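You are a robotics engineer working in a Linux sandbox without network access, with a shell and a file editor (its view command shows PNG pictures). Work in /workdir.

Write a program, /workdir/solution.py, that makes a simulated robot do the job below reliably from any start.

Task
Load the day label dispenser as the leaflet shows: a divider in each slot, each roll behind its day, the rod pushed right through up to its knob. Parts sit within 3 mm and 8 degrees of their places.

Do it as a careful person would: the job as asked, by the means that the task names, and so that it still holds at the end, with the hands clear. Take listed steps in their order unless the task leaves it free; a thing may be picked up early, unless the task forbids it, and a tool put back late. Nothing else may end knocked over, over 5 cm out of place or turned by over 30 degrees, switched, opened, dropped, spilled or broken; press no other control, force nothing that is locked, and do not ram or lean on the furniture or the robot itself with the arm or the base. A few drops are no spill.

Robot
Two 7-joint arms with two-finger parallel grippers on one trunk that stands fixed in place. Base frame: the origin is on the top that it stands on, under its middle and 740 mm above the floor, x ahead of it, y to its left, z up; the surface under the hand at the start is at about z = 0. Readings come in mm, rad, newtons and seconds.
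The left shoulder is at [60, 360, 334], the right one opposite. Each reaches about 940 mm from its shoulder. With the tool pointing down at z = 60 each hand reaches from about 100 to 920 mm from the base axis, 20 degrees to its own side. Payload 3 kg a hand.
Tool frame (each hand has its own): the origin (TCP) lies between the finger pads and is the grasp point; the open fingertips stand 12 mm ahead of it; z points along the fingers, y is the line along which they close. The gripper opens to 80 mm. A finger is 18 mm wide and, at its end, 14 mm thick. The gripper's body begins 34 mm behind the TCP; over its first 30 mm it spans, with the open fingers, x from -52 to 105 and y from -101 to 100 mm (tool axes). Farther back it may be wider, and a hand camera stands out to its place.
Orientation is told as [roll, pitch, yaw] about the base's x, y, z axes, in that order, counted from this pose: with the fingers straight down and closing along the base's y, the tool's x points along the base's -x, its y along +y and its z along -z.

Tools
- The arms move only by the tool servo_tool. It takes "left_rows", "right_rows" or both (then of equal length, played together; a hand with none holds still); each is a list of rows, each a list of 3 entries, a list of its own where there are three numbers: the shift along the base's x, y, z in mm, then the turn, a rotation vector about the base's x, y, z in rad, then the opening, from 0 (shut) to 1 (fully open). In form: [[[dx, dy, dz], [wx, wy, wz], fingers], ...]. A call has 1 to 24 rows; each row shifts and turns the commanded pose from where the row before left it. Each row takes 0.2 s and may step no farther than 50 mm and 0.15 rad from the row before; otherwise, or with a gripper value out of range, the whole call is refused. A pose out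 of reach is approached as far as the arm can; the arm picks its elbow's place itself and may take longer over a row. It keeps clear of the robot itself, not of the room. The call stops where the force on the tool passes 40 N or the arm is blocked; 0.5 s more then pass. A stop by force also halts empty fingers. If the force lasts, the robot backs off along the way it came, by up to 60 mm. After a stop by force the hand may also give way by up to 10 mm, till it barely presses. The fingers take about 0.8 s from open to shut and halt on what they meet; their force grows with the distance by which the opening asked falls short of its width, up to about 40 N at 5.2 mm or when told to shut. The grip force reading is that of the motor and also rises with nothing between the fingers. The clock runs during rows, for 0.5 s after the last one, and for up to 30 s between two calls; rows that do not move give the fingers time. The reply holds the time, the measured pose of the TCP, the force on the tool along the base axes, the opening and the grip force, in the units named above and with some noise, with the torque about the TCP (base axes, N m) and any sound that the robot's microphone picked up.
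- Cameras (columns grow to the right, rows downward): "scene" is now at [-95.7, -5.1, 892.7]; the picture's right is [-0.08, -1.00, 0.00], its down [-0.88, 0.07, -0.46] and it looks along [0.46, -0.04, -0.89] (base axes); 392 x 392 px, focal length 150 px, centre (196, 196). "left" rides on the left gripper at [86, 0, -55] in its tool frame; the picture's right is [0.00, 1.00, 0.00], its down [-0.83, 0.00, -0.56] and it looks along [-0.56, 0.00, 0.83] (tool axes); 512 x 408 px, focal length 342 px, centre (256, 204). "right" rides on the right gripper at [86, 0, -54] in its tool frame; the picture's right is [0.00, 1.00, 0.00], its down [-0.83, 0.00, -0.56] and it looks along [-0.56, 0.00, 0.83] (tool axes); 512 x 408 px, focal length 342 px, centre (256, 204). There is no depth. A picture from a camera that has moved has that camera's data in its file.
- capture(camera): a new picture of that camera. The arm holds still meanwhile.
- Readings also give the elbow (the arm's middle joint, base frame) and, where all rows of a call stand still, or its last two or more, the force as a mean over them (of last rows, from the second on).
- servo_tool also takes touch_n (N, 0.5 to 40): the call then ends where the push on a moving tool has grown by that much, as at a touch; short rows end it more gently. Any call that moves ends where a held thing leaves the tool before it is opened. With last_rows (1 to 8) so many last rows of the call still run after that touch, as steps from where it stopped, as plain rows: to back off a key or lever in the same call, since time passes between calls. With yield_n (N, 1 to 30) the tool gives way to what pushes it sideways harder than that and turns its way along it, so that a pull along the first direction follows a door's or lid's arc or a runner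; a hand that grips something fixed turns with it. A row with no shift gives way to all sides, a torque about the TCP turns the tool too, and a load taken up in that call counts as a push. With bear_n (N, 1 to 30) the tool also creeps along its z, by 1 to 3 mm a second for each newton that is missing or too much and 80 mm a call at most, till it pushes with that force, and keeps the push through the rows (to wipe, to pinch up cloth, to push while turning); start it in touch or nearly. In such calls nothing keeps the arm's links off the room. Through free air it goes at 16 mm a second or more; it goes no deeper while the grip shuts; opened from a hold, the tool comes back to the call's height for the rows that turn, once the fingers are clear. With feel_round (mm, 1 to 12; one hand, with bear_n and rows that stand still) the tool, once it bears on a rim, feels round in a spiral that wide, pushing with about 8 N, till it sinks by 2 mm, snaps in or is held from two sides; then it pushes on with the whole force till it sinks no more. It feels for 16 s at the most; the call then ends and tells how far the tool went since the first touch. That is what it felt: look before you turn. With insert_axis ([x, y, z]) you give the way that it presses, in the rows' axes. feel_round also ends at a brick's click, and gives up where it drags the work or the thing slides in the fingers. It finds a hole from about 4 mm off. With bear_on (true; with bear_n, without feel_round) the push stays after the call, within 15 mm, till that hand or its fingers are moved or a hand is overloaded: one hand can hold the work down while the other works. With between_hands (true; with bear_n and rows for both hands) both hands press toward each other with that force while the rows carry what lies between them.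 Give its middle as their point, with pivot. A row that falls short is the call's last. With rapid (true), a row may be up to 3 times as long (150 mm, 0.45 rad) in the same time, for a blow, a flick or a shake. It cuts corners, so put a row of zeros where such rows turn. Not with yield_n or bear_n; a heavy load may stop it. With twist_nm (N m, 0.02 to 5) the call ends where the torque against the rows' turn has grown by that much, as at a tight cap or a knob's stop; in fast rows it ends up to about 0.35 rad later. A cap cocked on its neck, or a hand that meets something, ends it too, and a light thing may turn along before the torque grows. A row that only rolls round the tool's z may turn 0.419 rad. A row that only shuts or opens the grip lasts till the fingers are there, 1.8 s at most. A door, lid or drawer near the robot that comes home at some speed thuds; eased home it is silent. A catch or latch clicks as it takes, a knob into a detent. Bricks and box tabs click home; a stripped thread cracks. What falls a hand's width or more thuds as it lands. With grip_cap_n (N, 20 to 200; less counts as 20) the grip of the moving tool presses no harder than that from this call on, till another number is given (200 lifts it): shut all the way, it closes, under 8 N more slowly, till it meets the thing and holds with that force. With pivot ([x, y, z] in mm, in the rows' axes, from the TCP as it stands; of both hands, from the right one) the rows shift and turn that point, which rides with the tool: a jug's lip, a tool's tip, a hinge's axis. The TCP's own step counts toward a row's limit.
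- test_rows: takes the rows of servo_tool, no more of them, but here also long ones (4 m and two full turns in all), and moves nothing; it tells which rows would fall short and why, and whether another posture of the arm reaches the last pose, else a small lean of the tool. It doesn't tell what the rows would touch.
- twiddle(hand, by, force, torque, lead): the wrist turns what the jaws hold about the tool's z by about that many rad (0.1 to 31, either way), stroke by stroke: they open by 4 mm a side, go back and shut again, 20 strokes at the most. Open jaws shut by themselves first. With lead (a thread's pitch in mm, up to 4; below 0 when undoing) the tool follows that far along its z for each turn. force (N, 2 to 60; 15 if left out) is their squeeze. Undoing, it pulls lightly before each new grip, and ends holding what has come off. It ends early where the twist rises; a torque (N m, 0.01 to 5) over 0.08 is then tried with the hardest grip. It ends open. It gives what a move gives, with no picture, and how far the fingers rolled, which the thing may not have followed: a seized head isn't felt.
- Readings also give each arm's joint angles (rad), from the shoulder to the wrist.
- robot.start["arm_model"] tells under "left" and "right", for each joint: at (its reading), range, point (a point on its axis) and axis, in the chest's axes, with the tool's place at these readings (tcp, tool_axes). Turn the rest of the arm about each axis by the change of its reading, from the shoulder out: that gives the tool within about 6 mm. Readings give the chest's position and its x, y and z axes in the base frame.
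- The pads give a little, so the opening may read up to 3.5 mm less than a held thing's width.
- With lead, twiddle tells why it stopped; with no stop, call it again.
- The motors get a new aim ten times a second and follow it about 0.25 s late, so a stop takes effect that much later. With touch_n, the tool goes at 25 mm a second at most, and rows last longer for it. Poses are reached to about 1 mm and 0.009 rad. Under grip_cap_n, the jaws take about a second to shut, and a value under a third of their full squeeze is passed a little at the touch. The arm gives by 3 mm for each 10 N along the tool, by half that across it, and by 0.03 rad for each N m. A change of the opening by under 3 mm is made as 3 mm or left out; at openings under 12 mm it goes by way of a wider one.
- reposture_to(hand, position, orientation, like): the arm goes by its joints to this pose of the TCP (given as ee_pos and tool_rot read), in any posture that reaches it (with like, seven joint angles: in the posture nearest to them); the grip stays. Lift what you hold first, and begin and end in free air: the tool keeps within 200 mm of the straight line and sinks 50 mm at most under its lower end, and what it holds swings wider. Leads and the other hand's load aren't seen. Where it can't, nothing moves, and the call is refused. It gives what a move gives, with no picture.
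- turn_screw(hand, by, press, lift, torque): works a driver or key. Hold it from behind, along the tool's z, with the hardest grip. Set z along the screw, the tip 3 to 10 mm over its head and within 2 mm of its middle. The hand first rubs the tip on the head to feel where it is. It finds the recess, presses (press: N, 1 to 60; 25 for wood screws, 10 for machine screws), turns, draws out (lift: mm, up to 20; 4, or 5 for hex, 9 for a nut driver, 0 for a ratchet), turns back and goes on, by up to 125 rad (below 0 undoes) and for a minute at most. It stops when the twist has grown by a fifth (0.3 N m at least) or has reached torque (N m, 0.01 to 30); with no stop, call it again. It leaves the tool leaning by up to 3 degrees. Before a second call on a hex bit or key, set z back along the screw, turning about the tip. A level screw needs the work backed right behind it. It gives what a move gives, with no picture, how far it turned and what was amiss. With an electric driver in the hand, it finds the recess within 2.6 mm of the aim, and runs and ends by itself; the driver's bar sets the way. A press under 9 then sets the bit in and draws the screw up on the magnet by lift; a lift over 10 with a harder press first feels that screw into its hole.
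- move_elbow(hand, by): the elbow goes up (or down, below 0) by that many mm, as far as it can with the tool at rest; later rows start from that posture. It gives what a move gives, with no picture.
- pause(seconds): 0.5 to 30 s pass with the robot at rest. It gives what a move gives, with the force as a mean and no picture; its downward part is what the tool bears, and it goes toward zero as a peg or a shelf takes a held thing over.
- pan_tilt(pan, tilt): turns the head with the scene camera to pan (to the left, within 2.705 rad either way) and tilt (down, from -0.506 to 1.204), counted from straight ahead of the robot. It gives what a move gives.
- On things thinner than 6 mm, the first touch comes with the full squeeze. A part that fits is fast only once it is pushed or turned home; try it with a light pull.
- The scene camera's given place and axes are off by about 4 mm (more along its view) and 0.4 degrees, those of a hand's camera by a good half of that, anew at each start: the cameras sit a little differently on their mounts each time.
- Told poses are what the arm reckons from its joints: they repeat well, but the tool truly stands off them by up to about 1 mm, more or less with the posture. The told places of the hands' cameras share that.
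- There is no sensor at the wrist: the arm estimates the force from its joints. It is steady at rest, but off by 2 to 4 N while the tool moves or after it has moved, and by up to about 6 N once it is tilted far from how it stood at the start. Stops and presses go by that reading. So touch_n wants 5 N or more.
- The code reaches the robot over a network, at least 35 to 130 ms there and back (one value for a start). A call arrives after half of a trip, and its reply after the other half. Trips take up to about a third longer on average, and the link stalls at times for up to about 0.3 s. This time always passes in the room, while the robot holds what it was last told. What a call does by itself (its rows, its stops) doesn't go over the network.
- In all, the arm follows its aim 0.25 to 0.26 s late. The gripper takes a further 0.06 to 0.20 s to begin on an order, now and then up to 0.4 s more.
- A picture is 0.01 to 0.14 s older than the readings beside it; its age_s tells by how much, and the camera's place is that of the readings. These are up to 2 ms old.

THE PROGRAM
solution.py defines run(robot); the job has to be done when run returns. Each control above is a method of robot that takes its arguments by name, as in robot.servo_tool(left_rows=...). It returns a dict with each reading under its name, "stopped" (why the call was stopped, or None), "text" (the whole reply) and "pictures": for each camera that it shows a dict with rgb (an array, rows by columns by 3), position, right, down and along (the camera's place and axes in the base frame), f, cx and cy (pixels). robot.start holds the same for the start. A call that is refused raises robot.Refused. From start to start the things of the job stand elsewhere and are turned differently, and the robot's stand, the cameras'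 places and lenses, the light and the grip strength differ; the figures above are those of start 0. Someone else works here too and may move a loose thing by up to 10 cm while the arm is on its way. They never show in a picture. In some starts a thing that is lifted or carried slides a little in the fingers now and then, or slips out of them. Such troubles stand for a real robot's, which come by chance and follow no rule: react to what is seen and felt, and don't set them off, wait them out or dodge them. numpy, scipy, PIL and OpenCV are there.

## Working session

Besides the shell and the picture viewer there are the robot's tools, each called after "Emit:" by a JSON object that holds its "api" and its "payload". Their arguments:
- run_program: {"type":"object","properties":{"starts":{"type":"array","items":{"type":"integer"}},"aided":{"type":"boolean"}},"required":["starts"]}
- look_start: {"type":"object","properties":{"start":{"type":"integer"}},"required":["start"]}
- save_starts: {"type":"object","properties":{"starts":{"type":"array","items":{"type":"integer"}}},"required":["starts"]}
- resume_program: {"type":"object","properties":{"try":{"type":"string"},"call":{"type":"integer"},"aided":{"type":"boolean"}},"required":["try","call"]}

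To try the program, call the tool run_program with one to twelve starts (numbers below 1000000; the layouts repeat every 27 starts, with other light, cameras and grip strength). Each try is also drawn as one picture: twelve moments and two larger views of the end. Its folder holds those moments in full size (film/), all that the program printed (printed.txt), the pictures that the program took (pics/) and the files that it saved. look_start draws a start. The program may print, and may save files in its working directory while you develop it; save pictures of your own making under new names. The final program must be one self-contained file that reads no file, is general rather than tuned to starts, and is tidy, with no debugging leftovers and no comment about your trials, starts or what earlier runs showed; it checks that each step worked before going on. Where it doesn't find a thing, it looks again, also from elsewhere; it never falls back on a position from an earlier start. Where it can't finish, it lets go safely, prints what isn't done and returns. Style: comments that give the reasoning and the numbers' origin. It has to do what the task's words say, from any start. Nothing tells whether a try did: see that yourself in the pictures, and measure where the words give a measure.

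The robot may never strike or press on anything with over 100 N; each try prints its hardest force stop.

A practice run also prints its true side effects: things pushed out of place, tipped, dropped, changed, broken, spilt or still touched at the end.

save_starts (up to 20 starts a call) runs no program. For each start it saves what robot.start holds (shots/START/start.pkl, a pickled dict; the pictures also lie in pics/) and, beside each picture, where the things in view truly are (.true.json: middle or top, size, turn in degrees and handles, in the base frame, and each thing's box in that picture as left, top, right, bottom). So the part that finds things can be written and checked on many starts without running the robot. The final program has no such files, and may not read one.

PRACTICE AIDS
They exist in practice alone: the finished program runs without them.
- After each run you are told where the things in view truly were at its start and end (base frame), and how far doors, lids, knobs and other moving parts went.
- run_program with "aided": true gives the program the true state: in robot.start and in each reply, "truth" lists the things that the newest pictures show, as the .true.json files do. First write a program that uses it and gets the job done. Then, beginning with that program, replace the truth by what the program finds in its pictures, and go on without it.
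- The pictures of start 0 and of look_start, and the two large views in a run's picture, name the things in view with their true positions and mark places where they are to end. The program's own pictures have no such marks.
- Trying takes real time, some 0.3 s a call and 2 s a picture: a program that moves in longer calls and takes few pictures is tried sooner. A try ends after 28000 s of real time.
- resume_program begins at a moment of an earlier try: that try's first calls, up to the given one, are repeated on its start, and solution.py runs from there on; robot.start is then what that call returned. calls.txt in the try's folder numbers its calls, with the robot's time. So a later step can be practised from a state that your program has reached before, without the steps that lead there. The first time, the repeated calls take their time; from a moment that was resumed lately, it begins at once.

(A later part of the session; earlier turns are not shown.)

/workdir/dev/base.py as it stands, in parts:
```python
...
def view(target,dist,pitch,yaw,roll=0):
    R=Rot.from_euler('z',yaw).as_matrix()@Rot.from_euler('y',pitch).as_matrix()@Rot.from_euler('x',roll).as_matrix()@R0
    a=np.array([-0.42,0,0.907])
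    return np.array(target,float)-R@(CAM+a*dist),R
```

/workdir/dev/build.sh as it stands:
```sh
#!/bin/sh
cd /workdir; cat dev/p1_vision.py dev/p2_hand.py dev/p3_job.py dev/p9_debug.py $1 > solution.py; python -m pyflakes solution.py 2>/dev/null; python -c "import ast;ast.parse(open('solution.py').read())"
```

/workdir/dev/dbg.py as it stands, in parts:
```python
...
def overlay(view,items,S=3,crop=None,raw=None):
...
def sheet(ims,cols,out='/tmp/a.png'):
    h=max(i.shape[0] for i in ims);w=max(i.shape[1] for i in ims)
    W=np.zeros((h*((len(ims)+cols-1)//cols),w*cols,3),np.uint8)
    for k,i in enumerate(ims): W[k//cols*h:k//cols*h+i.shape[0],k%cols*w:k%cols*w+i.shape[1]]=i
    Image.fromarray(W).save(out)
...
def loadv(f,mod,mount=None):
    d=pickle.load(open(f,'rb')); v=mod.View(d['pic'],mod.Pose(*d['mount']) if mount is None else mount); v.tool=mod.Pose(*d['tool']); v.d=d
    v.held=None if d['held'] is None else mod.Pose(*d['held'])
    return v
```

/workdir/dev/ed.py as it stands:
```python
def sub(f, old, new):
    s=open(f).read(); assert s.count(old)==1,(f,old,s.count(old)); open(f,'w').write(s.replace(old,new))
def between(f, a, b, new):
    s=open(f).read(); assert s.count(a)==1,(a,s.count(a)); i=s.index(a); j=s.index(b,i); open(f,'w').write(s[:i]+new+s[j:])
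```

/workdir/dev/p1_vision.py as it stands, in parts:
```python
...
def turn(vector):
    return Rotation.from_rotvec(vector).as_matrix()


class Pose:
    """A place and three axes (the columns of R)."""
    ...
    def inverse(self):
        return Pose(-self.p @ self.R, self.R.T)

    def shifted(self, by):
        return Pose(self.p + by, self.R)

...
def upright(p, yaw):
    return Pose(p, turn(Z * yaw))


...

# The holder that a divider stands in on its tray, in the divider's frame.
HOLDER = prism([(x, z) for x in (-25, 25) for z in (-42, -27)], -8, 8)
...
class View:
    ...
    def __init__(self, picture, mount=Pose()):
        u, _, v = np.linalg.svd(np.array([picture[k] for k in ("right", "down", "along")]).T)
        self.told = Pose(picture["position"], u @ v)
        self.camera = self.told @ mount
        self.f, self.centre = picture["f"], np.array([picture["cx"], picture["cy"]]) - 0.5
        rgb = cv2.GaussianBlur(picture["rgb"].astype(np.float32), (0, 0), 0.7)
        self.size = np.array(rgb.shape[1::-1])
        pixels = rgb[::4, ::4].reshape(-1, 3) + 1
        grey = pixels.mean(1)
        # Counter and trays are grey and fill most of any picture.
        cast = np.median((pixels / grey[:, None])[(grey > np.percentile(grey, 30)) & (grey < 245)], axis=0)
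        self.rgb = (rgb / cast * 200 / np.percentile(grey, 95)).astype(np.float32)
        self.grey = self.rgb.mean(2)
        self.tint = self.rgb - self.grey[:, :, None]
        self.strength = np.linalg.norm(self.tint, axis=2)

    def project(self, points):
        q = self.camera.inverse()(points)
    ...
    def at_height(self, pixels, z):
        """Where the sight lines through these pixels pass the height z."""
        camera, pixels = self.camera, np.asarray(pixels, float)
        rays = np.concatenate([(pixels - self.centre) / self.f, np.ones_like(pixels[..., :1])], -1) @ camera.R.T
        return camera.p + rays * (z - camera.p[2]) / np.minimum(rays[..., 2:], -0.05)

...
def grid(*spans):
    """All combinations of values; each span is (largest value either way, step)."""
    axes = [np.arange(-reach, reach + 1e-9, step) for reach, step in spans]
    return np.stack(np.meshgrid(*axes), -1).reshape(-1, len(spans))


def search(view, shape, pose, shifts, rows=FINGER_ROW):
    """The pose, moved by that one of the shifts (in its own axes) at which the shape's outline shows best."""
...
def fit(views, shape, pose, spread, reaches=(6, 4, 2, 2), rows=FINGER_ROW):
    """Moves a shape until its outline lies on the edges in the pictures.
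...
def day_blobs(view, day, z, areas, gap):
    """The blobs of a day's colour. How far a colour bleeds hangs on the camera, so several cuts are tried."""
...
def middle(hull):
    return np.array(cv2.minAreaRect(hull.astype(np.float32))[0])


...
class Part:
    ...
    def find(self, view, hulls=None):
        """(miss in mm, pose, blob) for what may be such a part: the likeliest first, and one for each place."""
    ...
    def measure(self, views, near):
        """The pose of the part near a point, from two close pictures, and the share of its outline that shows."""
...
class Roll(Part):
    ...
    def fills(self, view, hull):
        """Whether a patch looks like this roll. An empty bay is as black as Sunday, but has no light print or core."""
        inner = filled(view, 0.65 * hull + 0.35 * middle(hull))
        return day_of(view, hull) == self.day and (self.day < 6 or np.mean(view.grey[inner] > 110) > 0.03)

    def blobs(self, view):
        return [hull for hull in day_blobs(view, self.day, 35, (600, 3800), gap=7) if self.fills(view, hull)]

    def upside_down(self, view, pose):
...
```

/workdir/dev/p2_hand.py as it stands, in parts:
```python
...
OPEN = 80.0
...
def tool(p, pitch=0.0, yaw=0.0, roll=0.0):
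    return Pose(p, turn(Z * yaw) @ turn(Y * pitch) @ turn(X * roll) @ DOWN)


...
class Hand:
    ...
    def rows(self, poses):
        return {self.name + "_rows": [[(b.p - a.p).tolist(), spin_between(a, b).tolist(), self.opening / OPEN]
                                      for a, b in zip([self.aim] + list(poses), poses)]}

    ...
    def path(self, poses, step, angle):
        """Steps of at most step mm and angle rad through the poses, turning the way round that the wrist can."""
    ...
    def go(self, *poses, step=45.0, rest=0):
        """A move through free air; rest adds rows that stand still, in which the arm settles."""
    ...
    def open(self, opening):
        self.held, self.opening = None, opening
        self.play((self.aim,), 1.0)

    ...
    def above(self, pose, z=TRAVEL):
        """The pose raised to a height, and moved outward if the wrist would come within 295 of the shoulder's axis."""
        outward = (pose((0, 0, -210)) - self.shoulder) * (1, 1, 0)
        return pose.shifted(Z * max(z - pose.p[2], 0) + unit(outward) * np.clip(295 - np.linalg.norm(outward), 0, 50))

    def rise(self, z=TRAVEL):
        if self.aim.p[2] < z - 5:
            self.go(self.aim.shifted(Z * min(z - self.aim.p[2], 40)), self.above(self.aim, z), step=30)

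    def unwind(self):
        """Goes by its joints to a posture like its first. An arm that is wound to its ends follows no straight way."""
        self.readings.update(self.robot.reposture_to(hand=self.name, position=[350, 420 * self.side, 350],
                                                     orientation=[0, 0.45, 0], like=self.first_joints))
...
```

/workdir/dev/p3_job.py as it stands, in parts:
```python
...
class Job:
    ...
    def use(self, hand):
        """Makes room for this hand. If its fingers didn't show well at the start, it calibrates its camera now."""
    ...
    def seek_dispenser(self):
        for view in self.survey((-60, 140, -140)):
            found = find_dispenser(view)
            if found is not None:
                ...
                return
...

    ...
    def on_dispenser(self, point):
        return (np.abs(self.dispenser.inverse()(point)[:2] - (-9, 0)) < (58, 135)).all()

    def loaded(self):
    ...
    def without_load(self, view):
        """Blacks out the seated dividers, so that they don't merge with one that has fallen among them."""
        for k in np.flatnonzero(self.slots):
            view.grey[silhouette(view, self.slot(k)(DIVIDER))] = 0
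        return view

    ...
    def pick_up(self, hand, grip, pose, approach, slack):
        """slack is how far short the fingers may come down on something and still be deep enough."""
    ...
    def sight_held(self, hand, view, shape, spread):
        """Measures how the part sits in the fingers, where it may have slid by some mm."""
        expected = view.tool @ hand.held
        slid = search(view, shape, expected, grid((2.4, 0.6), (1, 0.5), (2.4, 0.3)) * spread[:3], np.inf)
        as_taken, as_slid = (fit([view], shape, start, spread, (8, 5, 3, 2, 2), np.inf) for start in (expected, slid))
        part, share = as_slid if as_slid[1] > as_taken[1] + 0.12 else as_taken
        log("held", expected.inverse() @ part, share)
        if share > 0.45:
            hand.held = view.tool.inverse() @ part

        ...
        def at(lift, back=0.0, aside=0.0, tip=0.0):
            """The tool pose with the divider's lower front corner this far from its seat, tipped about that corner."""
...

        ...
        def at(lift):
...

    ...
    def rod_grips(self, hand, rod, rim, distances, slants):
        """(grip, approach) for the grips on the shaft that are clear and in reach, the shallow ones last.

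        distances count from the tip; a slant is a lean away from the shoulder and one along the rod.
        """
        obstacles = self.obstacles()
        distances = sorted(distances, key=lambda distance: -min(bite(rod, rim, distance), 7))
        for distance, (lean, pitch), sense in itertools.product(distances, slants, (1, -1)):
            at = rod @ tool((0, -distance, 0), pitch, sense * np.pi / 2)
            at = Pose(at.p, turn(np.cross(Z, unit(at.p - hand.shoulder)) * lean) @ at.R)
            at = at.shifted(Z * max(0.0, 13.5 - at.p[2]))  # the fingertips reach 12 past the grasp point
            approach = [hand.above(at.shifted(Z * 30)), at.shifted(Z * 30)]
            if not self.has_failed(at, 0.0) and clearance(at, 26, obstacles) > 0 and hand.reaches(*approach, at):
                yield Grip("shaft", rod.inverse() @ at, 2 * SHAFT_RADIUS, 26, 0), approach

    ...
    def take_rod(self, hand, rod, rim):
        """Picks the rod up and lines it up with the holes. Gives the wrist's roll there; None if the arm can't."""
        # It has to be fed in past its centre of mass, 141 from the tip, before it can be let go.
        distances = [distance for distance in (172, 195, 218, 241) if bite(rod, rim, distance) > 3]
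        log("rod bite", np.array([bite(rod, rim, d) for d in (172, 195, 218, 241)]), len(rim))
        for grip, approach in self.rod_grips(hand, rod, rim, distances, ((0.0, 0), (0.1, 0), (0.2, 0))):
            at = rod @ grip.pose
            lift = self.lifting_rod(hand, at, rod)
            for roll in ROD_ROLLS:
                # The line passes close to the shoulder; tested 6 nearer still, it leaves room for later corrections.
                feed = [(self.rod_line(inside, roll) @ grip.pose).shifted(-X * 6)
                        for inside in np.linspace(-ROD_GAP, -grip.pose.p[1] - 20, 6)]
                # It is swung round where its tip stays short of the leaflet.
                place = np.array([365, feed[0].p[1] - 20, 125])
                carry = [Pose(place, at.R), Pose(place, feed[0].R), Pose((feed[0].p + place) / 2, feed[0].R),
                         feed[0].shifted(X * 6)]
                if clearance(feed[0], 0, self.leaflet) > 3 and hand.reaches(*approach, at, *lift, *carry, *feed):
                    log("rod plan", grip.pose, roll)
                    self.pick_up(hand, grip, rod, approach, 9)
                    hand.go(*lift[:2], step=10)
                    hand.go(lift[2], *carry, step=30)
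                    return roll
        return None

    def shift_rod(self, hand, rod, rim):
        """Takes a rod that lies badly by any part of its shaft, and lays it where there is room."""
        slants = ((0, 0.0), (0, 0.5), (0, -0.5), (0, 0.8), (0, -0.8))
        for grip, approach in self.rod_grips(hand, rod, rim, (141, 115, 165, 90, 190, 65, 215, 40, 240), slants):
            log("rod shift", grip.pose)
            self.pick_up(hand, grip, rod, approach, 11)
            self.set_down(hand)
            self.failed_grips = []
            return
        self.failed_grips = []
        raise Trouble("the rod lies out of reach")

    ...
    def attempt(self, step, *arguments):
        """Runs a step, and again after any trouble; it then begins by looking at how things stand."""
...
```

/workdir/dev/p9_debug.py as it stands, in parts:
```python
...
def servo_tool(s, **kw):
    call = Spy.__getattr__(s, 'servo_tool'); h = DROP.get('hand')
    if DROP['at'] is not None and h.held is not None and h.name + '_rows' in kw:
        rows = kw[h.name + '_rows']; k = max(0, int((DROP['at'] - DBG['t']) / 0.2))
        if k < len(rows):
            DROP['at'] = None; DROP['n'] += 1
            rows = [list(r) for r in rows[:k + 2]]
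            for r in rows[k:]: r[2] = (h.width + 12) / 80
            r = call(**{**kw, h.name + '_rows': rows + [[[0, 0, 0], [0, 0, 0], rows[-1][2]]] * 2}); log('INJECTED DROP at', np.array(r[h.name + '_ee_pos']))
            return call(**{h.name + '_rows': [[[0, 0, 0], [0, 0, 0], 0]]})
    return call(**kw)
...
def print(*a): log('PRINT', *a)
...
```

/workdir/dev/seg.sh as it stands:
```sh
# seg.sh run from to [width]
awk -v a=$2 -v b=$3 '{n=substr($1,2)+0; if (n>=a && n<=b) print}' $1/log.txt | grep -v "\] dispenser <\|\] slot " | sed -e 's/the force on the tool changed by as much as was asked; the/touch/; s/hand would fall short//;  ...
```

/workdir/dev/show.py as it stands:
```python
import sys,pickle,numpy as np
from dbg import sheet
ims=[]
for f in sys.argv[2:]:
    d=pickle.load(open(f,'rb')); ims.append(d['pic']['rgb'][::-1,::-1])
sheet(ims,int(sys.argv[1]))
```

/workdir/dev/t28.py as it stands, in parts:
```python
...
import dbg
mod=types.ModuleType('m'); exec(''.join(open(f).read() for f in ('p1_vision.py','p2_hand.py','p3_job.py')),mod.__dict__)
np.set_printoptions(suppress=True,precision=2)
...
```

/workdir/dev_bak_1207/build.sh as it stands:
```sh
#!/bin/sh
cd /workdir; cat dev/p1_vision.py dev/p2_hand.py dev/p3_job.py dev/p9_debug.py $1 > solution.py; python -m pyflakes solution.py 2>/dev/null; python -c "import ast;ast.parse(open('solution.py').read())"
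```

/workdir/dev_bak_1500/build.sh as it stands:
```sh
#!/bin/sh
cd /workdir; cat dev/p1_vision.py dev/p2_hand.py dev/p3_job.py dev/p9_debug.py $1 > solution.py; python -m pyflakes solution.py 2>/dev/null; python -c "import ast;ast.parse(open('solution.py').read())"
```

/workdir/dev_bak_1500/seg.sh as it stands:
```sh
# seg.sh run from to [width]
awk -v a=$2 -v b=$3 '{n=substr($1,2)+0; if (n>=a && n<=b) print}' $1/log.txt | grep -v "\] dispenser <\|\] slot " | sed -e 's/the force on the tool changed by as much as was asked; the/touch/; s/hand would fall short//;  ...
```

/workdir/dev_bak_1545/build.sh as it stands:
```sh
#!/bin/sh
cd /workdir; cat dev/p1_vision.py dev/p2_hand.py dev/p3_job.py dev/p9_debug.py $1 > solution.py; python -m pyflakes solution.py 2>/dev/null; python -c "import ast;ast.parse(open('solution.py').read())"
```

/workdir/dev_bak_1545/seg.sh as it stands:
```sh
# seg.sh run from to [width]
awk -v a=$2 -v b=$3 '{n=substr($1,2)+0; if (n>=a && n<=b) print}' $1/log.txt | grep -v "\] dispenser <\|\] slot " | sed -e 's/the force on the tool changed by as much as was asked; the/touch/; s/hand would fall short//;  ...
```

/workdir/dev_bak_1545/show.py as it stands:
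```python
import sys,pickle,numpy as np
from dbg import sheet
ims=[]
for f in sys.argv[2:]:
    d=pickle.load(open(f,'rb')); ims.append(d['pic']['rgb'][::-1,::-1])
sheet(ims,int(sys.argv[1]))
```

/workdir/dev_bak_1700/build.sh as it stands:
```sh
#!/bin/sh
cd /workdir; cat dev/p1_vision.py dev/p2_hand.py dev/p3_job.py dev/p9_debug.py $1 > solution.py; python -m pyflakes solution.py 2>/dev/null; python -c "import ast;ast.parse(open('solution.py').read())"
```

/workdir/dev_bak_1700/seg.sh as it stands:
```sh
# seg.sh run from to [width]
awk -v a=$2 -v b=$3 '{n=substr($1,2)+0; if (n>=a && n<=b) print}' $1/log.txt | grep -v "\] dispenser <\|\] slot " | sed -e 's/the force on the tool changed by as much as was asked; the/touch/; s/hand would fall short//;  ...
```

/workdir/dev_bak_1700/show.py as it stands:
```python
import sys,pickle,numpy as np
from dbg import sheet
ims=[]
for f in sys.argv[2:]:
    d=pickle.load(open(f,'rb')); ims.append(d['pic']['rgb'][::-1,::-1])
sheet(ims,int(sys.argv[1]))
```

```bash
cd /workdir; sh dev/seg.sh runs/056_start61 385 412 210; echo; sh dev/seg.sh runs/056_start58 392 406 230; echo; sh dev/seg.sh runs/056_start64 360 375 230; echo; sh dev/seg.sh runs/056_start65 374 392 260; echo; sh dev/seg.sh runs/056_start66 350 362 300
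```

```text
[388 444s] rod guess <[ 467.32 -464.01 18. ] [ 0. -0. -89.5]> 7.69
[393 447s] rod <[ 466.99 -465.28 19.76] [ 0.54 -0.54 -89.68]> 8.01 0.55
[393 447s] rod bite [16.2013 15.9261 15.6509 15.3757] 3000
[395 447s] rod plan <[ -0. -172. 0.] [-127.28 127.28 -0. ]> 0.00
[397 453s] felt 0.00
[398 454s] closed 8.60
[399 456s] PRINT Trouble: the rows must be a list of 1 to 24 entries.
[399 456s] TROUBLE the rows must be a list of 1 to 24 entries
[406 469s] ! ['stopped in row 2 (right hand): touch '] [0.0, 0.6, 0.5] [410.9, -437.3, 22.4]
[407 470s] ! ['stopped in row 2 (right hand): touch '] [-1.2, -1.5, 0.7] [410.9, -437.4, 22.0]

[395 419s] rod <[ 539.1 -392.77 17.72] [ 0.28 -0.2 -70.82]> 7.36 0.75
[395 419s] rod bite [15.2569 15.1279 14.9989 14.87 ] 3120
[397 419s] rod plan <[ 0. -172. -0.] [ 127.28 -127.28 0. ]> 0.00
[399 425s] felt 0.00
[400 426s] ! ['stopped in row 1 (right hand): the force on the tool passed its limit at 40 N (the reading'] [-1.5, -0.4, 0.6] [376.4, -449.1, 16.4]
[401 427s] closed 9.30

[364 385s] rod <[ 468.44 -471.16 18.85] [ 0.51 -0.51 -89.9 ]> 7.92 0.61
[364 385s] rod bite [15.3828 15.1199 14.8571 14.5943] 2520
[366 385s] rod plan <[ 0. -172. -0.] [-127.28 127.28 -0. ]> 0.00
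[368 390s] felt 0.00
[369 391s] ! ['stopped in row 1 (right hand): the force on the tool passed its limit at 40 N (the reading'] [0.2, 0.3, -0.1] [296.5, -471.2, 16.9]
[370 392s] closed 9.00

[374 432s] rod plan <[ -0. -172. 0.] [-127.28 127.28 -0. ]> 0.00
[376 438s] felt 0.00
[377 439s] closed 9.50
[378 441s] INJECTED DROP at [ 296.3 -371.9 48.7]
[379 442s] PRINT Trouble: the part slipped out of the fingers.
[379 442s] TROUBLE the part slipped out of the fingers
[381 444s] STUCK right at <[ 296.9 -371.5 59.1] [ -0.27 179.71 0.18]> for <[ 345.04 -373.02 145. ] [ -0.16 179.38 0. ]> [-1.276 -0.508 1.758 3.032 1.567 0.497 -1.059]
[382 445s] STUCK right at <[ 297.4 -371.6 60.1] [ -0.27 179.71 0. ]> for <[ 346.84 -374.02 150. ] [ -0.27 179.71 0.18]> [-1.26 -0.522 1.745 3.033 1.564 0.511 -1.052]
[382 445s] PRINT Trouble: the right hand didn't get where it was sent.
[382 445s] TROUBLE the right hand didn't get where it was sent
[383 446s] STUCK right at <[ 298.3 -371.3 60.1] [ -0.27 179.71 0. ]> for <[ 347.34 -374.05 145. ] [ -0.27 179.71 0. ]> [-1.258 -0.539 1.747 3.03 1.569 0.529 -1.051]
[384 447s] STUCK right at <[ 299.2 -371.4 60.9] [ -0.18 179.71 0.18]> for <[ 348.24 -373.68 150. ] [ -0.27 179.71 0. ]> [-1.246 -0.56 1.738 3.03 1.569 0.55 -1.045]
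[391 457s] room -113.76

[350 378s] held <[ 0.26 1.87 -2.58] [-0.14 0. -2.18]> 0.66
[353 384s] hand over <[ 0.37 -1.2 0. ] [ 0.27 0. -0.59]> 0.64
[354 385s] STUCK right at <[363.4 -34.2 228.6] [ -4.15 -173.53 -47.22]> for <[360.95 -31.57 217.03] [ -4.43 -174.02 -43.66]> [-0.621 -1. 1.297 2.649 1.611 1.292 -0.244]
[354 385s] PRINT Trouble: the right hand didn't get where it was sent.
[354 385s] TROUBLE the right hand didn't get where it was sent
[355 388s] STUCK right at <[ 398.6 -547.3 289.3] [ 0.43 -153.97 2.51]> for <[ 400. -550. 300.] [ -0. -154.22 -0. ]> [-1.719 -0.6 1.21 2.356 0.255 1.396 -0.777]
[359 399s] ! ['stopped in row 24 (left hand): touch '] [-0.4, 0.9, 1.5] [245.5, -80.1, 35.1]
[360 400s] ! ['stopped in row 2 (left hand): touch c'] [-0.9, 1.0, 0.4] [245.6, -80.2, 35.1]
```

```bash
cd /workdir/dev; cat dbg.py; cat t30.py; ls ../runs/056_start59/v0[0-9]* | tr '\n' ' '
```

```text
import numpy as np, cv2
from PIL import Image
def overlay(view,items,S=3,crop=None,raw=None):
    im=cv2.resize(np.clip(view.rgb,0,255).astype(np.uint8) if raw is None else raw,None,fx=S,fy=S,interpolation=cv2.INTER_CUBIC)
    allp=[]
    for shape,pose,rows in items:
        P,uv,n,w=view.outline(shape,pose,rows)
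        if not len(P): continue
        off,h=view.steps(uv,n,w,2); allp.append(uv)
        for p,o,hh,nn in zip(uv,off,h,n):
            c=(0,255,0) if hh>4 and abs(o)<1 else (255,0,255) if hh>4 else (0,255,255)
            cv2.circle(im,tuple(np.round(((p+.5)*S-.5)*16).astype(int)),16,c,-1,cv2.LINE_AA,4)
    if crop and allp:
        a=np.concatenate(allp); c=(a.min(0)+a.max(0))/2*S; w,h=crop
        im=cv2.getRectSubPix(im,(w,h),(float(round(c[0]))+.5,float(round(c[1]))+.5))
    return im[::-1,::-1]
def sheet(ims,cols,out='/tmp/a.png'):
    h=max(i.shape[0] for i in ims);w=max(i.shape[1] for i in ims)
    W=np.zeros((h*((len(ims)+cols-1)//cols),w*cols,3),np.uint8)
    for k,i in enumerate(ims): W[k//cols*h:k//cols*h+i.shape[0],k%cols*w:k%cols*w+i.shape[1]]=i
    Image.fromarray(W).save(out)
import pickle
def loadv(f,mod,mount=None):
    d=pickle.load(open(f,'rb')); v=mod.View(d['pic'],mod.Pose(*d['mount']) if mount is None else mount); v.tool=mod.Pose(*d['tool']); v.d=d
    v.held=None if d['held'] is None else mod.Pose(*d['held'])
    return v
import sys,re,glob,pickle; sys.path.insert(0,'dev')
import numpy as np, cv2, importlib.util
from dbg import loadv
src=open('dev/p1_vision.py').read(); import types; m=types.ModuleType('m'); exec(src,m.__dict__)
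def cases(pats):
    for d in sorted(sum((glob.glob(p) for p in pats),[])):
        L=open(d+'/log.txt').read().split('\n'); day=None
        for l in L:
            a=re.search(r'inspect (\w+) roll',l)
            if a: day=m.DAYS.index(a[1])
            if 'take' in l: kind=l.split()[4]
            a=re.match(r'\[(\d+) .*\] held <',l)
            if a and day is not None and kind=='faces':
                f='%s/v%03d.pkl'%(d,int(a[1])); raw=pickle.load(open(f,'rb')); v=loadv(f,m)
                v=v[0] if isinstance(v,tuple) else v
                pose=m.Pose(*raw['tool'])@m.Pose(*raw['held'])
                p2,share=m.fit([v],m.roll_shape(day),pose,(2,2,5,0,0,0),(8,5,3,2,2),np.inf)
                yield f,day,v,(p2 if share>0.5 else pose),share
if __name__=='__main__':
    ims=[]
    for f,day,v,pose,share in cases(['runs/051_start44','runs/051_start43','runs/045_start30']):
        eye=pose.inverse()(v.camera.p); ang=np.arctan2(eye[0],eye[2])+np.arange(25,-25.1,-0.25)/26.5
        pts=np.stack(np.broadcast_arrays(26.5*np.sin(ang)[:,None],np.arange(13,-13.1,-0.25),26.5*np.cos(ang)[:,None]),-1)
        ims.append(np.clip(v.sample(v.project(pose(pts))),0,255).astype(np.uint8)); print(f[5:],day,'%.2f'%share,end='; ')
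    ims+=[ims[0]*0]*(-len(ims)%11)
    cv2.imwrite('/tmp/a.png',np.concatenate([np.concatenate(ims[i:i+11],1) for i in range(0,len(ims),11)],0)[:,:,::-1])
../runs/056_start59/v007.pkl ../runs/056_start59/v010.pkl ../runs/056_start59/v013.pkl ../runs/056_start59/v015.pkl ../runs/056_start59/v023.pkl ../runs/056_start59/v029.pkl ../runs/056_start59/v037.pkl ../runs/056_start59/v045.pkl ../runs/056_start59/v053.pkl ../runs/056_start59/v061.pkl ../runs/056_start59/v069.pkl ../runs/056_start59/v085.pkl ../runs/056_start59/v091.pkl ../runs/056_start59/v093.pkl ../runs/056_start59/v098.pkl 
```

```bash
cd /workdir; cat > dev/t40.py <<'E'
import sys,re,glob,pickle,types; sys.path.insert(0,'dev')
import numpy as np, cv2
from dbg import *
m=types.ModuleType('m'); exec(open('dev/p1_vision.py').read(),m.__dict__)
ims=[]
for n in (23,189,195,251):
    v=loadv('runs/056_start59/v%03d.pkl'%n,m)
    e=v.tool@v.held; spread=np.array((2,2,0,0,0,0.02))
    slid=m.search(v,m.divider_shape,e,m.grid((2.4,0.6),(1,0.5),(2.4,0.3))*spread[:3],np.inf)
    for st in (e,slid):
        p,s=m.fit([v],m.divider_shape,st,spread,(8,5,3,2,2),np.inf)
        print(n,np.round((e.inverse()@st).p,2),np.round((e.inverse()@p).p,2),round(s,2))
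    ims+= [overlay(v,[],3)[80:1100,560:980],overlay(v,[(m.divider_shape,e,np.inf)],3)[80:1100,560:980],overlay(v,[(m.divider_shape,p,np.inf)],3)[80:1100,560:980]] if n in(23,195) else []
sheet([cv2.resize(i,None,fx=.75,fy=.75) for i in ims],6)
E
python dev/t40.py
```

```text
23 [0. 0. 0.] [-0.26 -0.5   0.  ] 0.59
23 [-3.6  0.   0. ] [-9.17 -0.12  0.  ] 0.72
189 [0. 0. 0.] [-0.21 -0.21  0.  ] 0.63
189 [0. 0. 0.] [-0.21 -0.21  0.  ] 0.63
195 [0. 0. 0.] [-0.1  -0.01  0.  ] 0.59
195 [-3.6  0.   0. ] [-9.01  0.18  0.  ] 0.71
251 [0. 0. 0.] [ 0.68 -0.48  0.  ] 0.58
251 [-3.6  0.   0. ] [-6.93 -0.14  0.  ] 0.7
```

View /tmp/a.png

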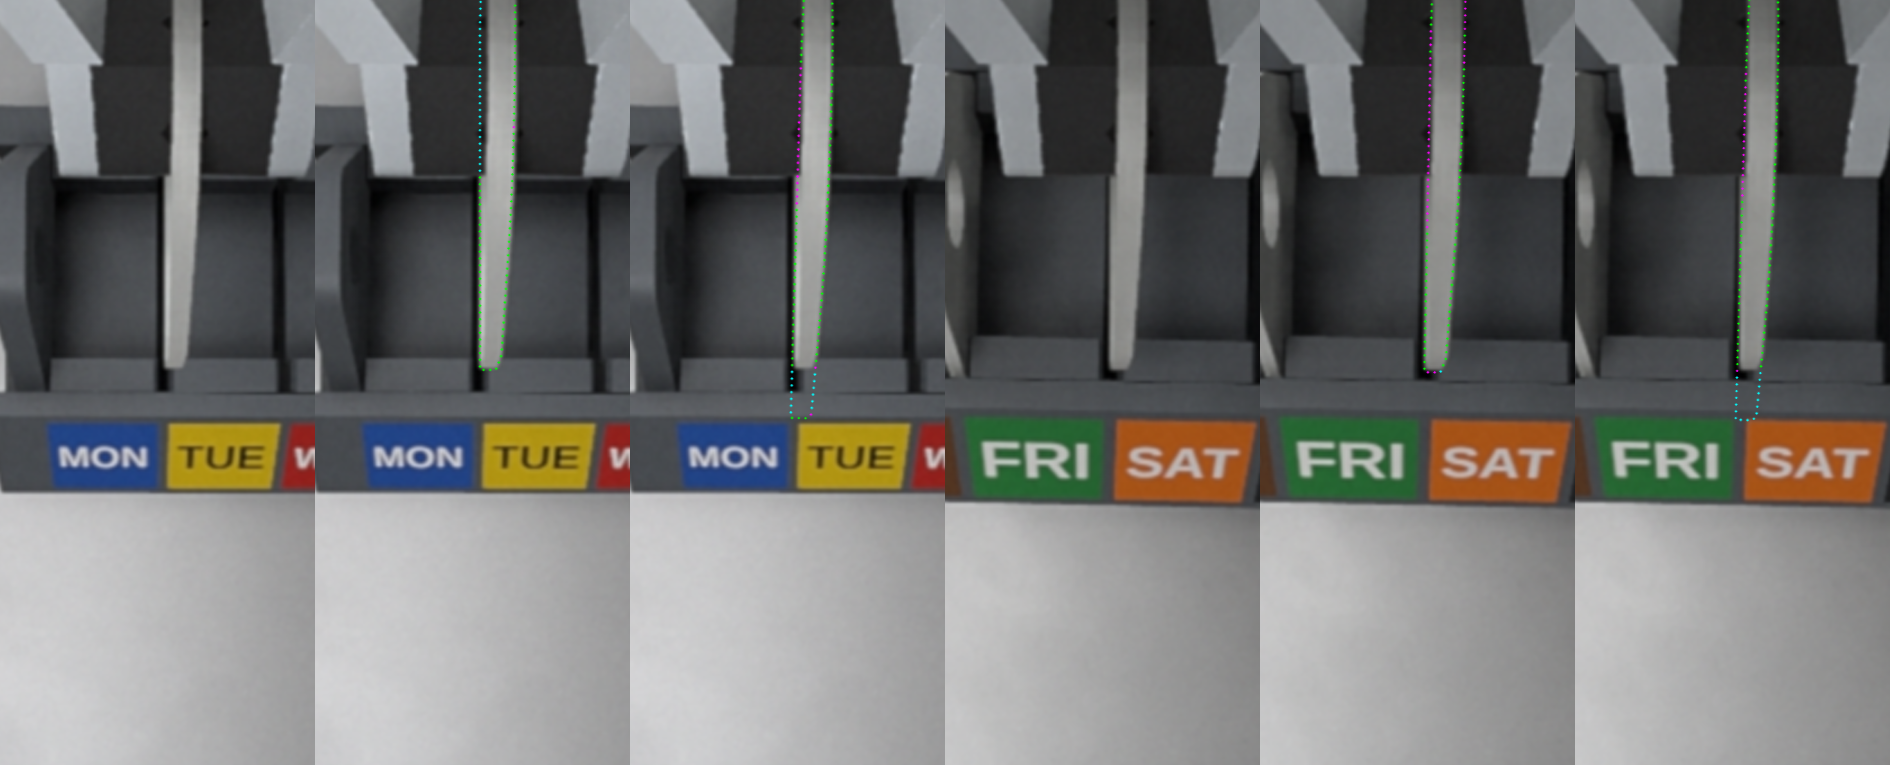

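```bash
cd /workdir; for g in 045 051 053 054 055 056; do echo -n "$g: "; cat runs/${g}_*/log.txt | awk '/divider in/{ a=$(NF-1); l=$NF; if (l<20) ok[a]++; else bad[a]++ } END{for(a=0;a<7;a++) printf "att%d ok %d bad %d | ", a, ok[a], bad[a]; print ""}'; done; for f in runs/0{45,51,53,54,55,56}_*/log.txt; do awk -v f=$f '/\] held </{h=$0} /divider in/{ if ($NF>=20 && $(NF-1)==0) print f, h, $NF}' $f; done | cut -c1-150
```

```text
045: att0 ok 46 bad 8 | att1 ok 8 bad 0 | att2 ok 0 bad 0 | att3 ok 0 bad 0 | att4 ok 0 bad 0 | att5 ok 0 bad 0 | att6 ok 0 bad 0 | 
051: att0 ok 49 bad 5 | att1 ok 5 bad 0 | att2 ok 0 bad 0 | att3 ok 0 bad 0 | att4 ok 0 bad 0 | att5 ok 0 bad 0 | att6 ok 0 bad 0 | 
053: att0 ok 51 bad 9 | att1 ok 9 bad 0 | att2 ok 0 bad 0 | att3 ok 0 bad 0 | att4 ok 0 bad 0 | att5 ok 0 bad 0 | att6 ok 0 bad 0 | 
054: att0 ok 31 bad 5 | att1 ok 5 bad 0 | att2 ok 0 bad 0 | att3 ok 0 bad 0 | att4 ok 0 bad 0 | att5 ok 0 bad 0 | att6 ok 0 bad 0 | 
055: att0 ok 40 bad 8 | att1 ok 8 bad 0 | att2 ok 0 bad 0 | att3 ok 0 bad 0 | att4 ok 0 bad 0 | att5 ok 0 bad 0 | att6 ok 0 bad 0 | 
056: att0 ok 53 bad 10 | att1 ok 7 bad 3 | att2 ok 0 bad 3 | att3 ok 0 bad 3 | att4 ok 0 bad 3 | att5 ok 0 bad 3 | att6 ok 0 bad 3 | 
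runs/045_start27/log.txt [125 143s] held <[-0.48  0.62  0.  ] [ 0.   -0.    0.53]> 0.93 27.57
runs/045_start28/log.txt [23 29s] held <[ 0.81 -0.77  0.  ] [0.   0.   0.15]> 0.97 27.85
runs/045_start28/log.txt [161 182s] held <[1.06 0.58 0.  ] [0.   0.   0.14]> 0.97 26.36
runs/045_start29/log.txt [23 28s] held <[ 0.56 -0.66  0.  ] [ 0.   -0.    0.24]> 0.92 27.07
runs/045_start30/log.txt [151 174s] held <[ 0.57 -0.25 -0.  ] [ 0.   -0.    0.58]> 0.86 28.21
runs/045_start33/log.txt [154 174s] held <[-0.02 -1.28  0.  ] [ 0.    0.   -0.12]> 0.90 27.91
runs/045_start35/log.txt [23 29s] held <[-0.04 -0.63  0.  ] [ 0.    0.   -0.97]> 0.64 26.98
runs/045_start35/log.txt [84 97s] held <[ 0.21 -0.37  0.  ] [-0.    0.   -0.82]> 0.60 26.34
runs/051_start37/log.txt [49 62s] held <[0.17 0.23 0.  ] [-0.   -0.    0.28]> 0.89 28.90
runs/051_start37/log.txt [83 103s] held <[ 0.18 -0.45  0.  ] [-0.    0.   -0.37]> 0.89 28.93
runs/051_start40/log.txt [74 89s] held <[0.13 0.51 0.  ] [-0.    0.   -0.16]> 1.00 28.84
runs/051_start40/log.txt [160 186s] held <[0.17 0.13 0.  ] [ 0.   -0.    0.17]> 0.99 28.10
runs/051_start43/log.txt [101 125s] held <[ 0.18 -0.17  0.  ] [0.   0.   0.04]> 0.95 29.12
runs/053_start46/log.txt [23 31s] held <[0.72 0.21 0.  ] [-0.    0.    0.92]> 0.84 26.97
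runs/053_start46/log.txt [162 198s] held <[ 0.47 -0.55  0.  ] [-0.   -0.    0.26]> 0.92 28.35
runs/053_start47/log.txt [101 121s] held <[ 0.9   0.26 -0.  ] [-0.   -0.    0.28]> 0.93 27.48
runs/053_start49/log.txt [154 188s] held <[ 0.07 -0.72  0.  ] [ 0.    0.   -0.23]> 0.92 28.28
runs/053_start50/log.txt [151 190s] held <[ 0.97 -0.03  0.  ] [-0.   -0.   -0.11]> 0.89 26.35
runs/053_start52/log.txt [49 61s] held <[-0.2   0.24  0.  ] [-0.   -0.   -0.28]> 0.96 28.50
runs/053_start52/log.txt [161 186s] held <[ 0.35 -0.01  0.  ] [-0.   -0.   -0.21]> 0.95 27.83
runs/053_start71/log.txt [74 94s] held <[0.23 1.04 0.  ] [-0.   -0.   -0.19]> 0.89 28.50
runs/053_start71/log.txt [135 162s] held <[0.14 0.53 0.  ] [ 0.    0.   -0.21]> 0.91 28.52
runs/054_start33/log.txt [127 152s] held <[0.25 0.39 0.  ] [ 0.   0.  -0.5]> 0.90 27.19
runs/054_start46/log.txt [49 66s] held <[0.64 0.31 0.  ] [-0.   -0.    0.45]> 0.97 27.27
runs/054_start46/log.txt [83 108s] held <[0.8 0.4 0. ] [-0.   -0.    0.45]> 0.94 27.57
runs/054_start46/log.txt [144 179s] held <[0.41 0.22 0.  ] [-0.   -0.    0.48]> 0.97 26.45
runs/054_start46/log.txt [178 218s] held <[ 0.76 -0.02  0.  ] [ 0.   -0.    0.44]> 0.97 27.84
runs/055_start54/log.txt [23 31s] held <[-1.29  1.46  0.  ] [-0.   -0.    1.05]> 0.43 44.13
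runs/055_start54/log.txt [82 102s] held <[0.48 0.24 0.  ] [-0.    0.   -0.41]> 0.85 27.88
runs/055_start54/log.txt [116 142s] held <[ 0.75 -0.21  0.  ] [-0.    0.   -0.59]> 0.83 28.20
runs/055_start54/log.txt [176 209s] held <[0.86 0.02 0.  ] [-0.    0.   -0.14]> 0.85 27.53
runs/055_start55/log.txt [153 177s] held <[-0.22  0.26  0.  ] [ 0.   -0.   -0.41]> 0.89 28.04
runs/055_start56/log.txt [23 31s] held <[ 0.7  -0.34 -0.  ] [-0.   0.  -0.1]> 0.91 28.94
runs/055_start74/log.txt [75 98s] held <[-0.25 -0.39  0.  ] [ 0.   -0.    0.31]> 0.91 28.15
runs/055_start74/log.txt [134 168s] held <[-0.06  0.14 -0.  ] [ 0.   -0.    0.68]> 0.91 29.37
runs/056_start58/log.txt [102 118s] held <[-1.63 -0.4   0.  ] [ 0.   -0.   -0.88]> 0.59 40.40
runs/056_start59/log.txt [23 30s] held <[-9.17 -0.12  0.  ] [ 0.    0.   -1.65]> 0.72 28.31
runs/056_start59/log.txt [189 222s] held <[-0.21 -0.21  0.  ] [-0.   -0.   -0.68]> 0.63 28.25
runs/056_start59/log.txt [251 291s] held <[-6.93 -0.14  0.  ] [-0.    0.   -1.66]> 0.70 26.26
runs/056_start61/log.txt [49 62s] held <[ 0.05  0.92 -0.  ] [-0.   -0.   -0.03]> 0.94 28.46
runs/056_start61/log.txt [83 101s] held <[-0.03  0.77  0.  ] [-0.   0.  -0.1]> 0.94 28.84
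runs/056_start63/log.txt [101 121s] held <[ 0.47 -0.43  0.  ] [ 0.   -0.    0.14]> 0.88 28.84
runs/056_start65/log.txt [126 159s] held <[ 0.8 -0.2  0. ] [ 0.   -0.   -0.61]> 0.92 28.84
runs/056_start67/log.txt [153 181s] held <[ 0.33  0.79 -0.  ] [0.   0.   0.62]> 0.77 27.80
runs/056_start69/log.txt [126 149s] held <[ 0.58 -0.29  0.  ] [ 0.   -0.    0.35]> 1.00 28.44
```

```bash
cd /workdir; sh dev/seg.sh runs/056_start59 460 520 210 | grep -v " test \| off " | cut -c1-190 | head -50; tail -16 runs/056_start59/log.txt | grep -i fri; cd dev; ls ../runs/056_start59/v4[6-9]* | tr '\n' ' '; python show.py 3 $(ls ../runs/056_start59/v4[6-9]* | head -6)
```

```text
[462 518s] held <[-0.07 -1.07 -0.9 ] [0. 0. 0.]> 0.72
[462 518s] print 0.76 0.36
[463 519s] INJECTED DROP at [ 326.1 -114.5 123.7]
[464 520s] PRINT Trouble: the part slipped out of the fingers.
[464 520s] TROUBLE the part slipped out of the fingers
[468 524s] bay 4 <[-1.06 -1.71 0. ] [ 0. 0. -1.79]> 0.14 None False
[495 553s] inspect Friday roll <[331.66 -85.43 67.02] [11.12 14.85 88.82]> 0.28
[518 585s] PRINT Trouble: the Friday roll is nowhere to be seen.
[518 585s] TROUBLE the Friday roll is nowhere to be seen
[520 587s] bay 4 <[-2.24 -1.95 0. ] [ 0. 0. -3.94]> 0.12 None False
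[1360 1598s] PRINT Giving up: a step failed time after time. Not in place: Friday roll, Saturday roll, Sunday roll, rod.
[1361 1599s]   TRUE friday label roll [  3.1 -23.2  79. ] 5.00 46
../runs/056_start59/v462.pkl ../runs/056_start59/v468.pkl ../runs/056_start59/v472.pkl ../runs/056_start59/v475.pkl ../runs/056_start59/v479.pkl ../runs/056_start59/v482.pkl ../runs/056_start59/v486.pkl ../runs/056_start59/v490.pkl ../runs/056_start59/v493.pkl ../runs/056_start59/v495.pkl ../runs/056_start59/v499.pkl 
```

View /tmp/a.png

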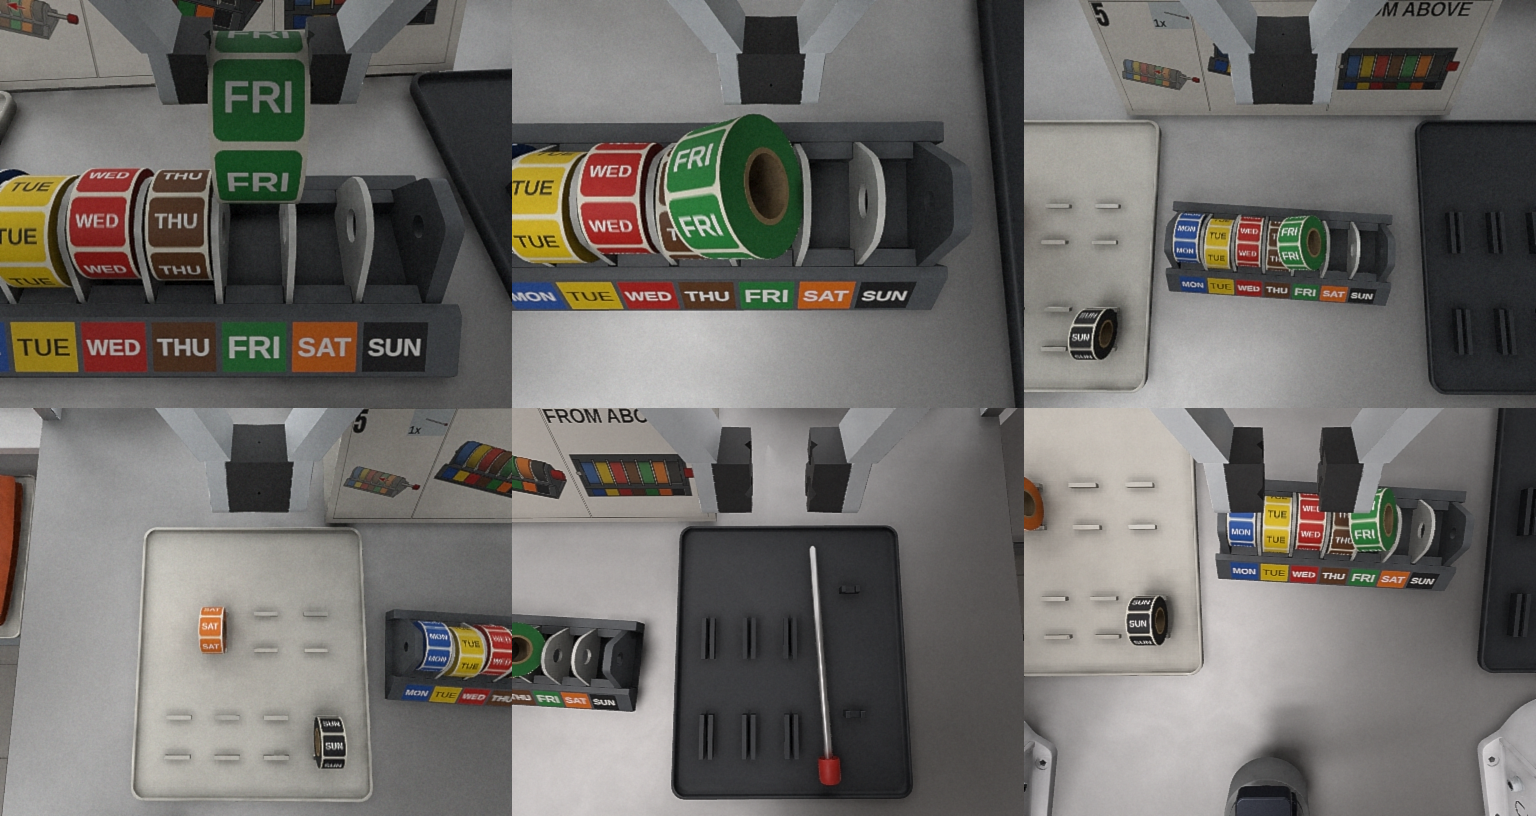

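```bash
cd /workdir/dev; python - <<'E'
from ed import *
sub('p1_vision.py','''        self.strength = np.linalg.norm(self.tint, axis=2)
''','''        self.strength = np.linalg.norm(self.tint, axis=2)
        self.dispenser = None  # its pose in this picture, where that is of use
''')
sub('p1_vision.py','''# The holder that a divider stands in''','''
def over(dispenser, point):
    return (np.abs(dispenser.inverse()(point)[:2] - (-9, 0)) < (58, 135)).all()


# The holder that a divider stands in''')
sub('p1_vision.py','''        return [hull for hull in day_blobs(view, self.day, 35, (600, 3800), gap=7) if self.fills(view, hull)]
''','''        return [hull for hull in day_blobs(view, self.day, 35, (600, 6500), gap=7) if self.fills(view, hull)]

    def guesses(self, view, hull):
        yield from super().guesses(view, hull)
        perch = view.at_height(middle(hull), 80)  # a fallen roll may rest aslant on top of the dividers
        if view.dispenser is not None and over(view.dispenser, perch):
            for slope in (-0.8, 0.8):
                yield Pose(perch, view.dispenser.R @ turn(X * slope)), (5, 5, 5, 1, 0, 1)
''')
sub('p3_job.py','''        return (np.abs(self.dispenser.inverse()(point)[:2] - (-9, 0)) < (58, 135)).all()
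''','''        return over(self.dispenser, point)
''')
sub('p3_job.py','''        """Blacks out the seated dividers, so that they don't merge with one that has fallen among them."""
''','''        """Blacks out the seated dividers, so that they don't merge with one that has fallen among them."""
        view.dispenser = self.dispenser if self.in_doubt else None
''')
sub('p3_job.py','''        expected = view.tool @ hand.held
        slid = search(view, shape, expected, grid((2.4, 0.6), (1, 0.5), (2.4, 0.3)) * spread[:3], np.inf)
        as_taken, as_slid = (fit([view], shape, start, spread, (8, 5, 3, 2, 2), np.inf) for start in (expected, slid))
        part, share = as_slid if as_slid[1] > as_taken[1] + 0.12 else as_taken
''','''        expected = view.tool @ hand.held
        part, share = fit([view], shape, expected, spread, (8, 5, 3, 2, 2), np.inf)
        if spread[2]:  # else a slide doesn't show, and a wider search could only go astray
            start = search(view, shape, expected, grid((2.4, 0.6), (1, 0.5), (2.4, 0.3)) * spread[:3], np.inf)
            slid = fit([view], shape, start, spread, (8, 5, 3, 2, 2), np.inf)
            part, share = slid if slid[1] > share + 0.12 else (part, share)
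''')
sub('p3_job.py','''            at = at.shifted(Z * max(0.0, 13.5 - at.p[2]))  # the fingertips reach 12 past the grasp point
''','''            at = at.shifted(Z * max(2.0, 13.5 - at.p[2]))  # the fingertips, 12 farther down, are not to scrape
''')
sub('p3_job.py','self.pick_up(hand, grip, rod, approach, 9)','self.pick_up(hand, grip, rod, approach, 7)')
sub('p3_job.py','self.pick_up(hand, grip, rod, approach, 11)','self.pick_up(hand, grip, rod, approach, 9)')
sub('p2_hand.py','''            self.go(self.aim.shifted(Z * min(z - self.aim.p[2], 40)), self.above(self.aim, z), step=30)
''','''            try:
                self.go(self.aim.shifted(Z * min(z - self.aim.p[2], 40)), self.above(self.aim, z), step=30)
            except Stuck:  # close to its shoulder it can't go straight up
                self.go(self.above(self.aim, z), step=30)
''')
sub('p9_debug.py',"rows = [list(r) for r in rows[:k + 2]]","rows = [list(r) for r in rows[:min(k + 2, 22)]]; k = min(k, 21)")
E
cd ..; cat > dev/t41.py <<'E'
import sys,re,glob,pickle,types,time; sys.path.insert(0,'dev')
import numpy as np, cv2
from dbg import *
m=types.ModuleType('m'); exec(open('dev/p1_vision.py').read(),m.__dict__)
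D=m.upright((330,-80,0),np.radians(-4)); R=m.Roll(4)
vs={}
for n in (472,475,479,482,486,490,493,495):
    v=loadv('runs/056_start59/v%03d.pkl'%n,m); v.dispenser=D; vs[n]=v
    print(n,[(round(a,1),np.round(p.p),np.round(p.R[:,1],2)) for a,p,h in R.find(v)])
p,s=R.measure([vs[493],vs[495]],np.array([331,-100,60.])); print(p.p,p.R[:,1],s)
sheet([overlay(vs[n],[(R.shape,p,280)],2) for n in (493,495)],2)
E
python dev/t41.py
```

```text
472 [(np.float64(0.2), array([ 333., -103.,   88.]), array([-0.  ,  0.82, -0.57]))]
475 []
479 [(np.float64(3.0), array([ 333., -120.,   79.]), array([-0.08,  0.8 ,  0.6 ]))]
482 []
486 []
490 [(np.float64(3.2), array([320., -41., -21.]), array([0.96, 0.2 , 0.2 ]))]
493 [(np.float64(2.8), array([331., -91.,  89.]), array([ 0.29,  0.9 , -0.33]))]
495 [(np.float64(1.7), array([ 330., -101.,   75.]), array([ 0.29,  0.37, -0.88])), (np.float64(1.8), array([328., -98.,  60.]), array([-0.7 ,  0.66, -0.26]))]
[ 332.29027645 -103.15784087   79.60951479] [-0.00124216 -0.83783704  0.545919  ] 0.6908212560386473
```

```bash
cd /workdir; cat > dev/e_r3.py <<'E'
OFF = 3.0
def do(self):
    self.slots = [True] * 6; self.bays = [True] * 4 + [False] * 3; self.in_doubt = True
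    for hand in self.hands:
        if hand.width < 79: hand.open(OPEN)
    self.use(self.left); self.seek_dispenser()
    for roll in self.rolls[4:6]: self.attempt(self.load_roll, roll)
Job.do = do
E
sh dev/build.sh dev/e_r3.py
```

```text
(no output)
```

Emit:
{"api": "resume_program", "payload": {"try": "056_start59", "call": 464, "aided": true}}

```text
start 59: the program ran to its end; ended at 635 s after 107 calls; force stops 1, the hardest at 42 N; side effects: none; picture: runs/057_start59/film.png
truly, at the start (base frame, mm): day label dispenser middle [321.0, -80.0, 33.0], turned -94.0 degrees; monday label roll middle [357.0, 198.0, 31.0], turned -90.0 degrees; tuesday label roll middle [232.0, 186.0, 31.0], turned -90.0 degrees; wednesday label roll middle [232.0, 302.0, 31.0], turned -90.0 degrees; thursday label roll middle [357.0, 136.0, 31.0], turned -90.0 degrees; friday label roll middle [232.0, 244.0, 31.0], turned -90.0 degrees; saturday label roll middle [357.0, 260.0, 31.0], turned -90.0 degrees; sunday label roll middle [232.0, 128.0, 31.0], turned -90.0 degrees; roll divider middle [232.0, -295.0, 36.0], turned -90.0 degrees; roll divider middle [232.0, -345.0, 36.0], turned -90.0 degrees; roll divider middle [232.0, -395.0, 36.0], turned -90.0 degrees; roll divider middle [347.0, -295.0, 36.0], turned -90.0 degrees; roll divider middle [347.0, -345.0, 36.0], turned -90.0 degrees; roll divider middle [347.0, -395.0, 36.0], turned -90.0 degrees; dispenser rod middle [323.0, -432.0, 13.0], turned -177.0 degrees; day label leaflet middle [597.0, -90.0, 133.0], turned -90.0 degrees
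truly, at the end (base frame, mm): day label dispenser middle [322.0, -79.0, 33.0], turned -94.0 degrees; monday label roll middle [338.0, 19.0, 45.0], turned -94.0 degrees; tuesday label roll middle [332.0, -15.0, 45.0], turned -94.0 degrees; wednesday label roll middle [334.0, -48.0, 45.0], turned -94.0 degrees; thursday label roll middle [330.0, -79.0, 45.0], turned -94.0 degrees; friday label roll middle [326.0, -114.0, 45.0], turned -94.0 degrees; saturday label roll middle [328.0, -146.0, 45.0], turned -94.0 degrees; sunday label roll middle [232.0, 128.0, 31.0], turned -90.0 degrees; roll divider middle [329.0, -97.0, 37.0], turned -94.0 degrees; roll divider middle [327.0, -129.0, 37.0], turned -94.0 degrees; roll divider middle [334.0, -31.0, 37.0], turned -94.0 degrees; roll divider middle [332.0, -64.0, 37.0], turned -93.0 degrees; roll divider middle [325.0, -163.0, 37.0], turned -93.0 degrees; dispenser rod middle [323.0, -431.0, 13.0], turned -177.0 degrees; black divider tray middle [327.0, -394.0, 10.0], turned -90.0 degrees; white roll tray middle [327.0, 215.0, 6.0], turned -90.0 degrees
```

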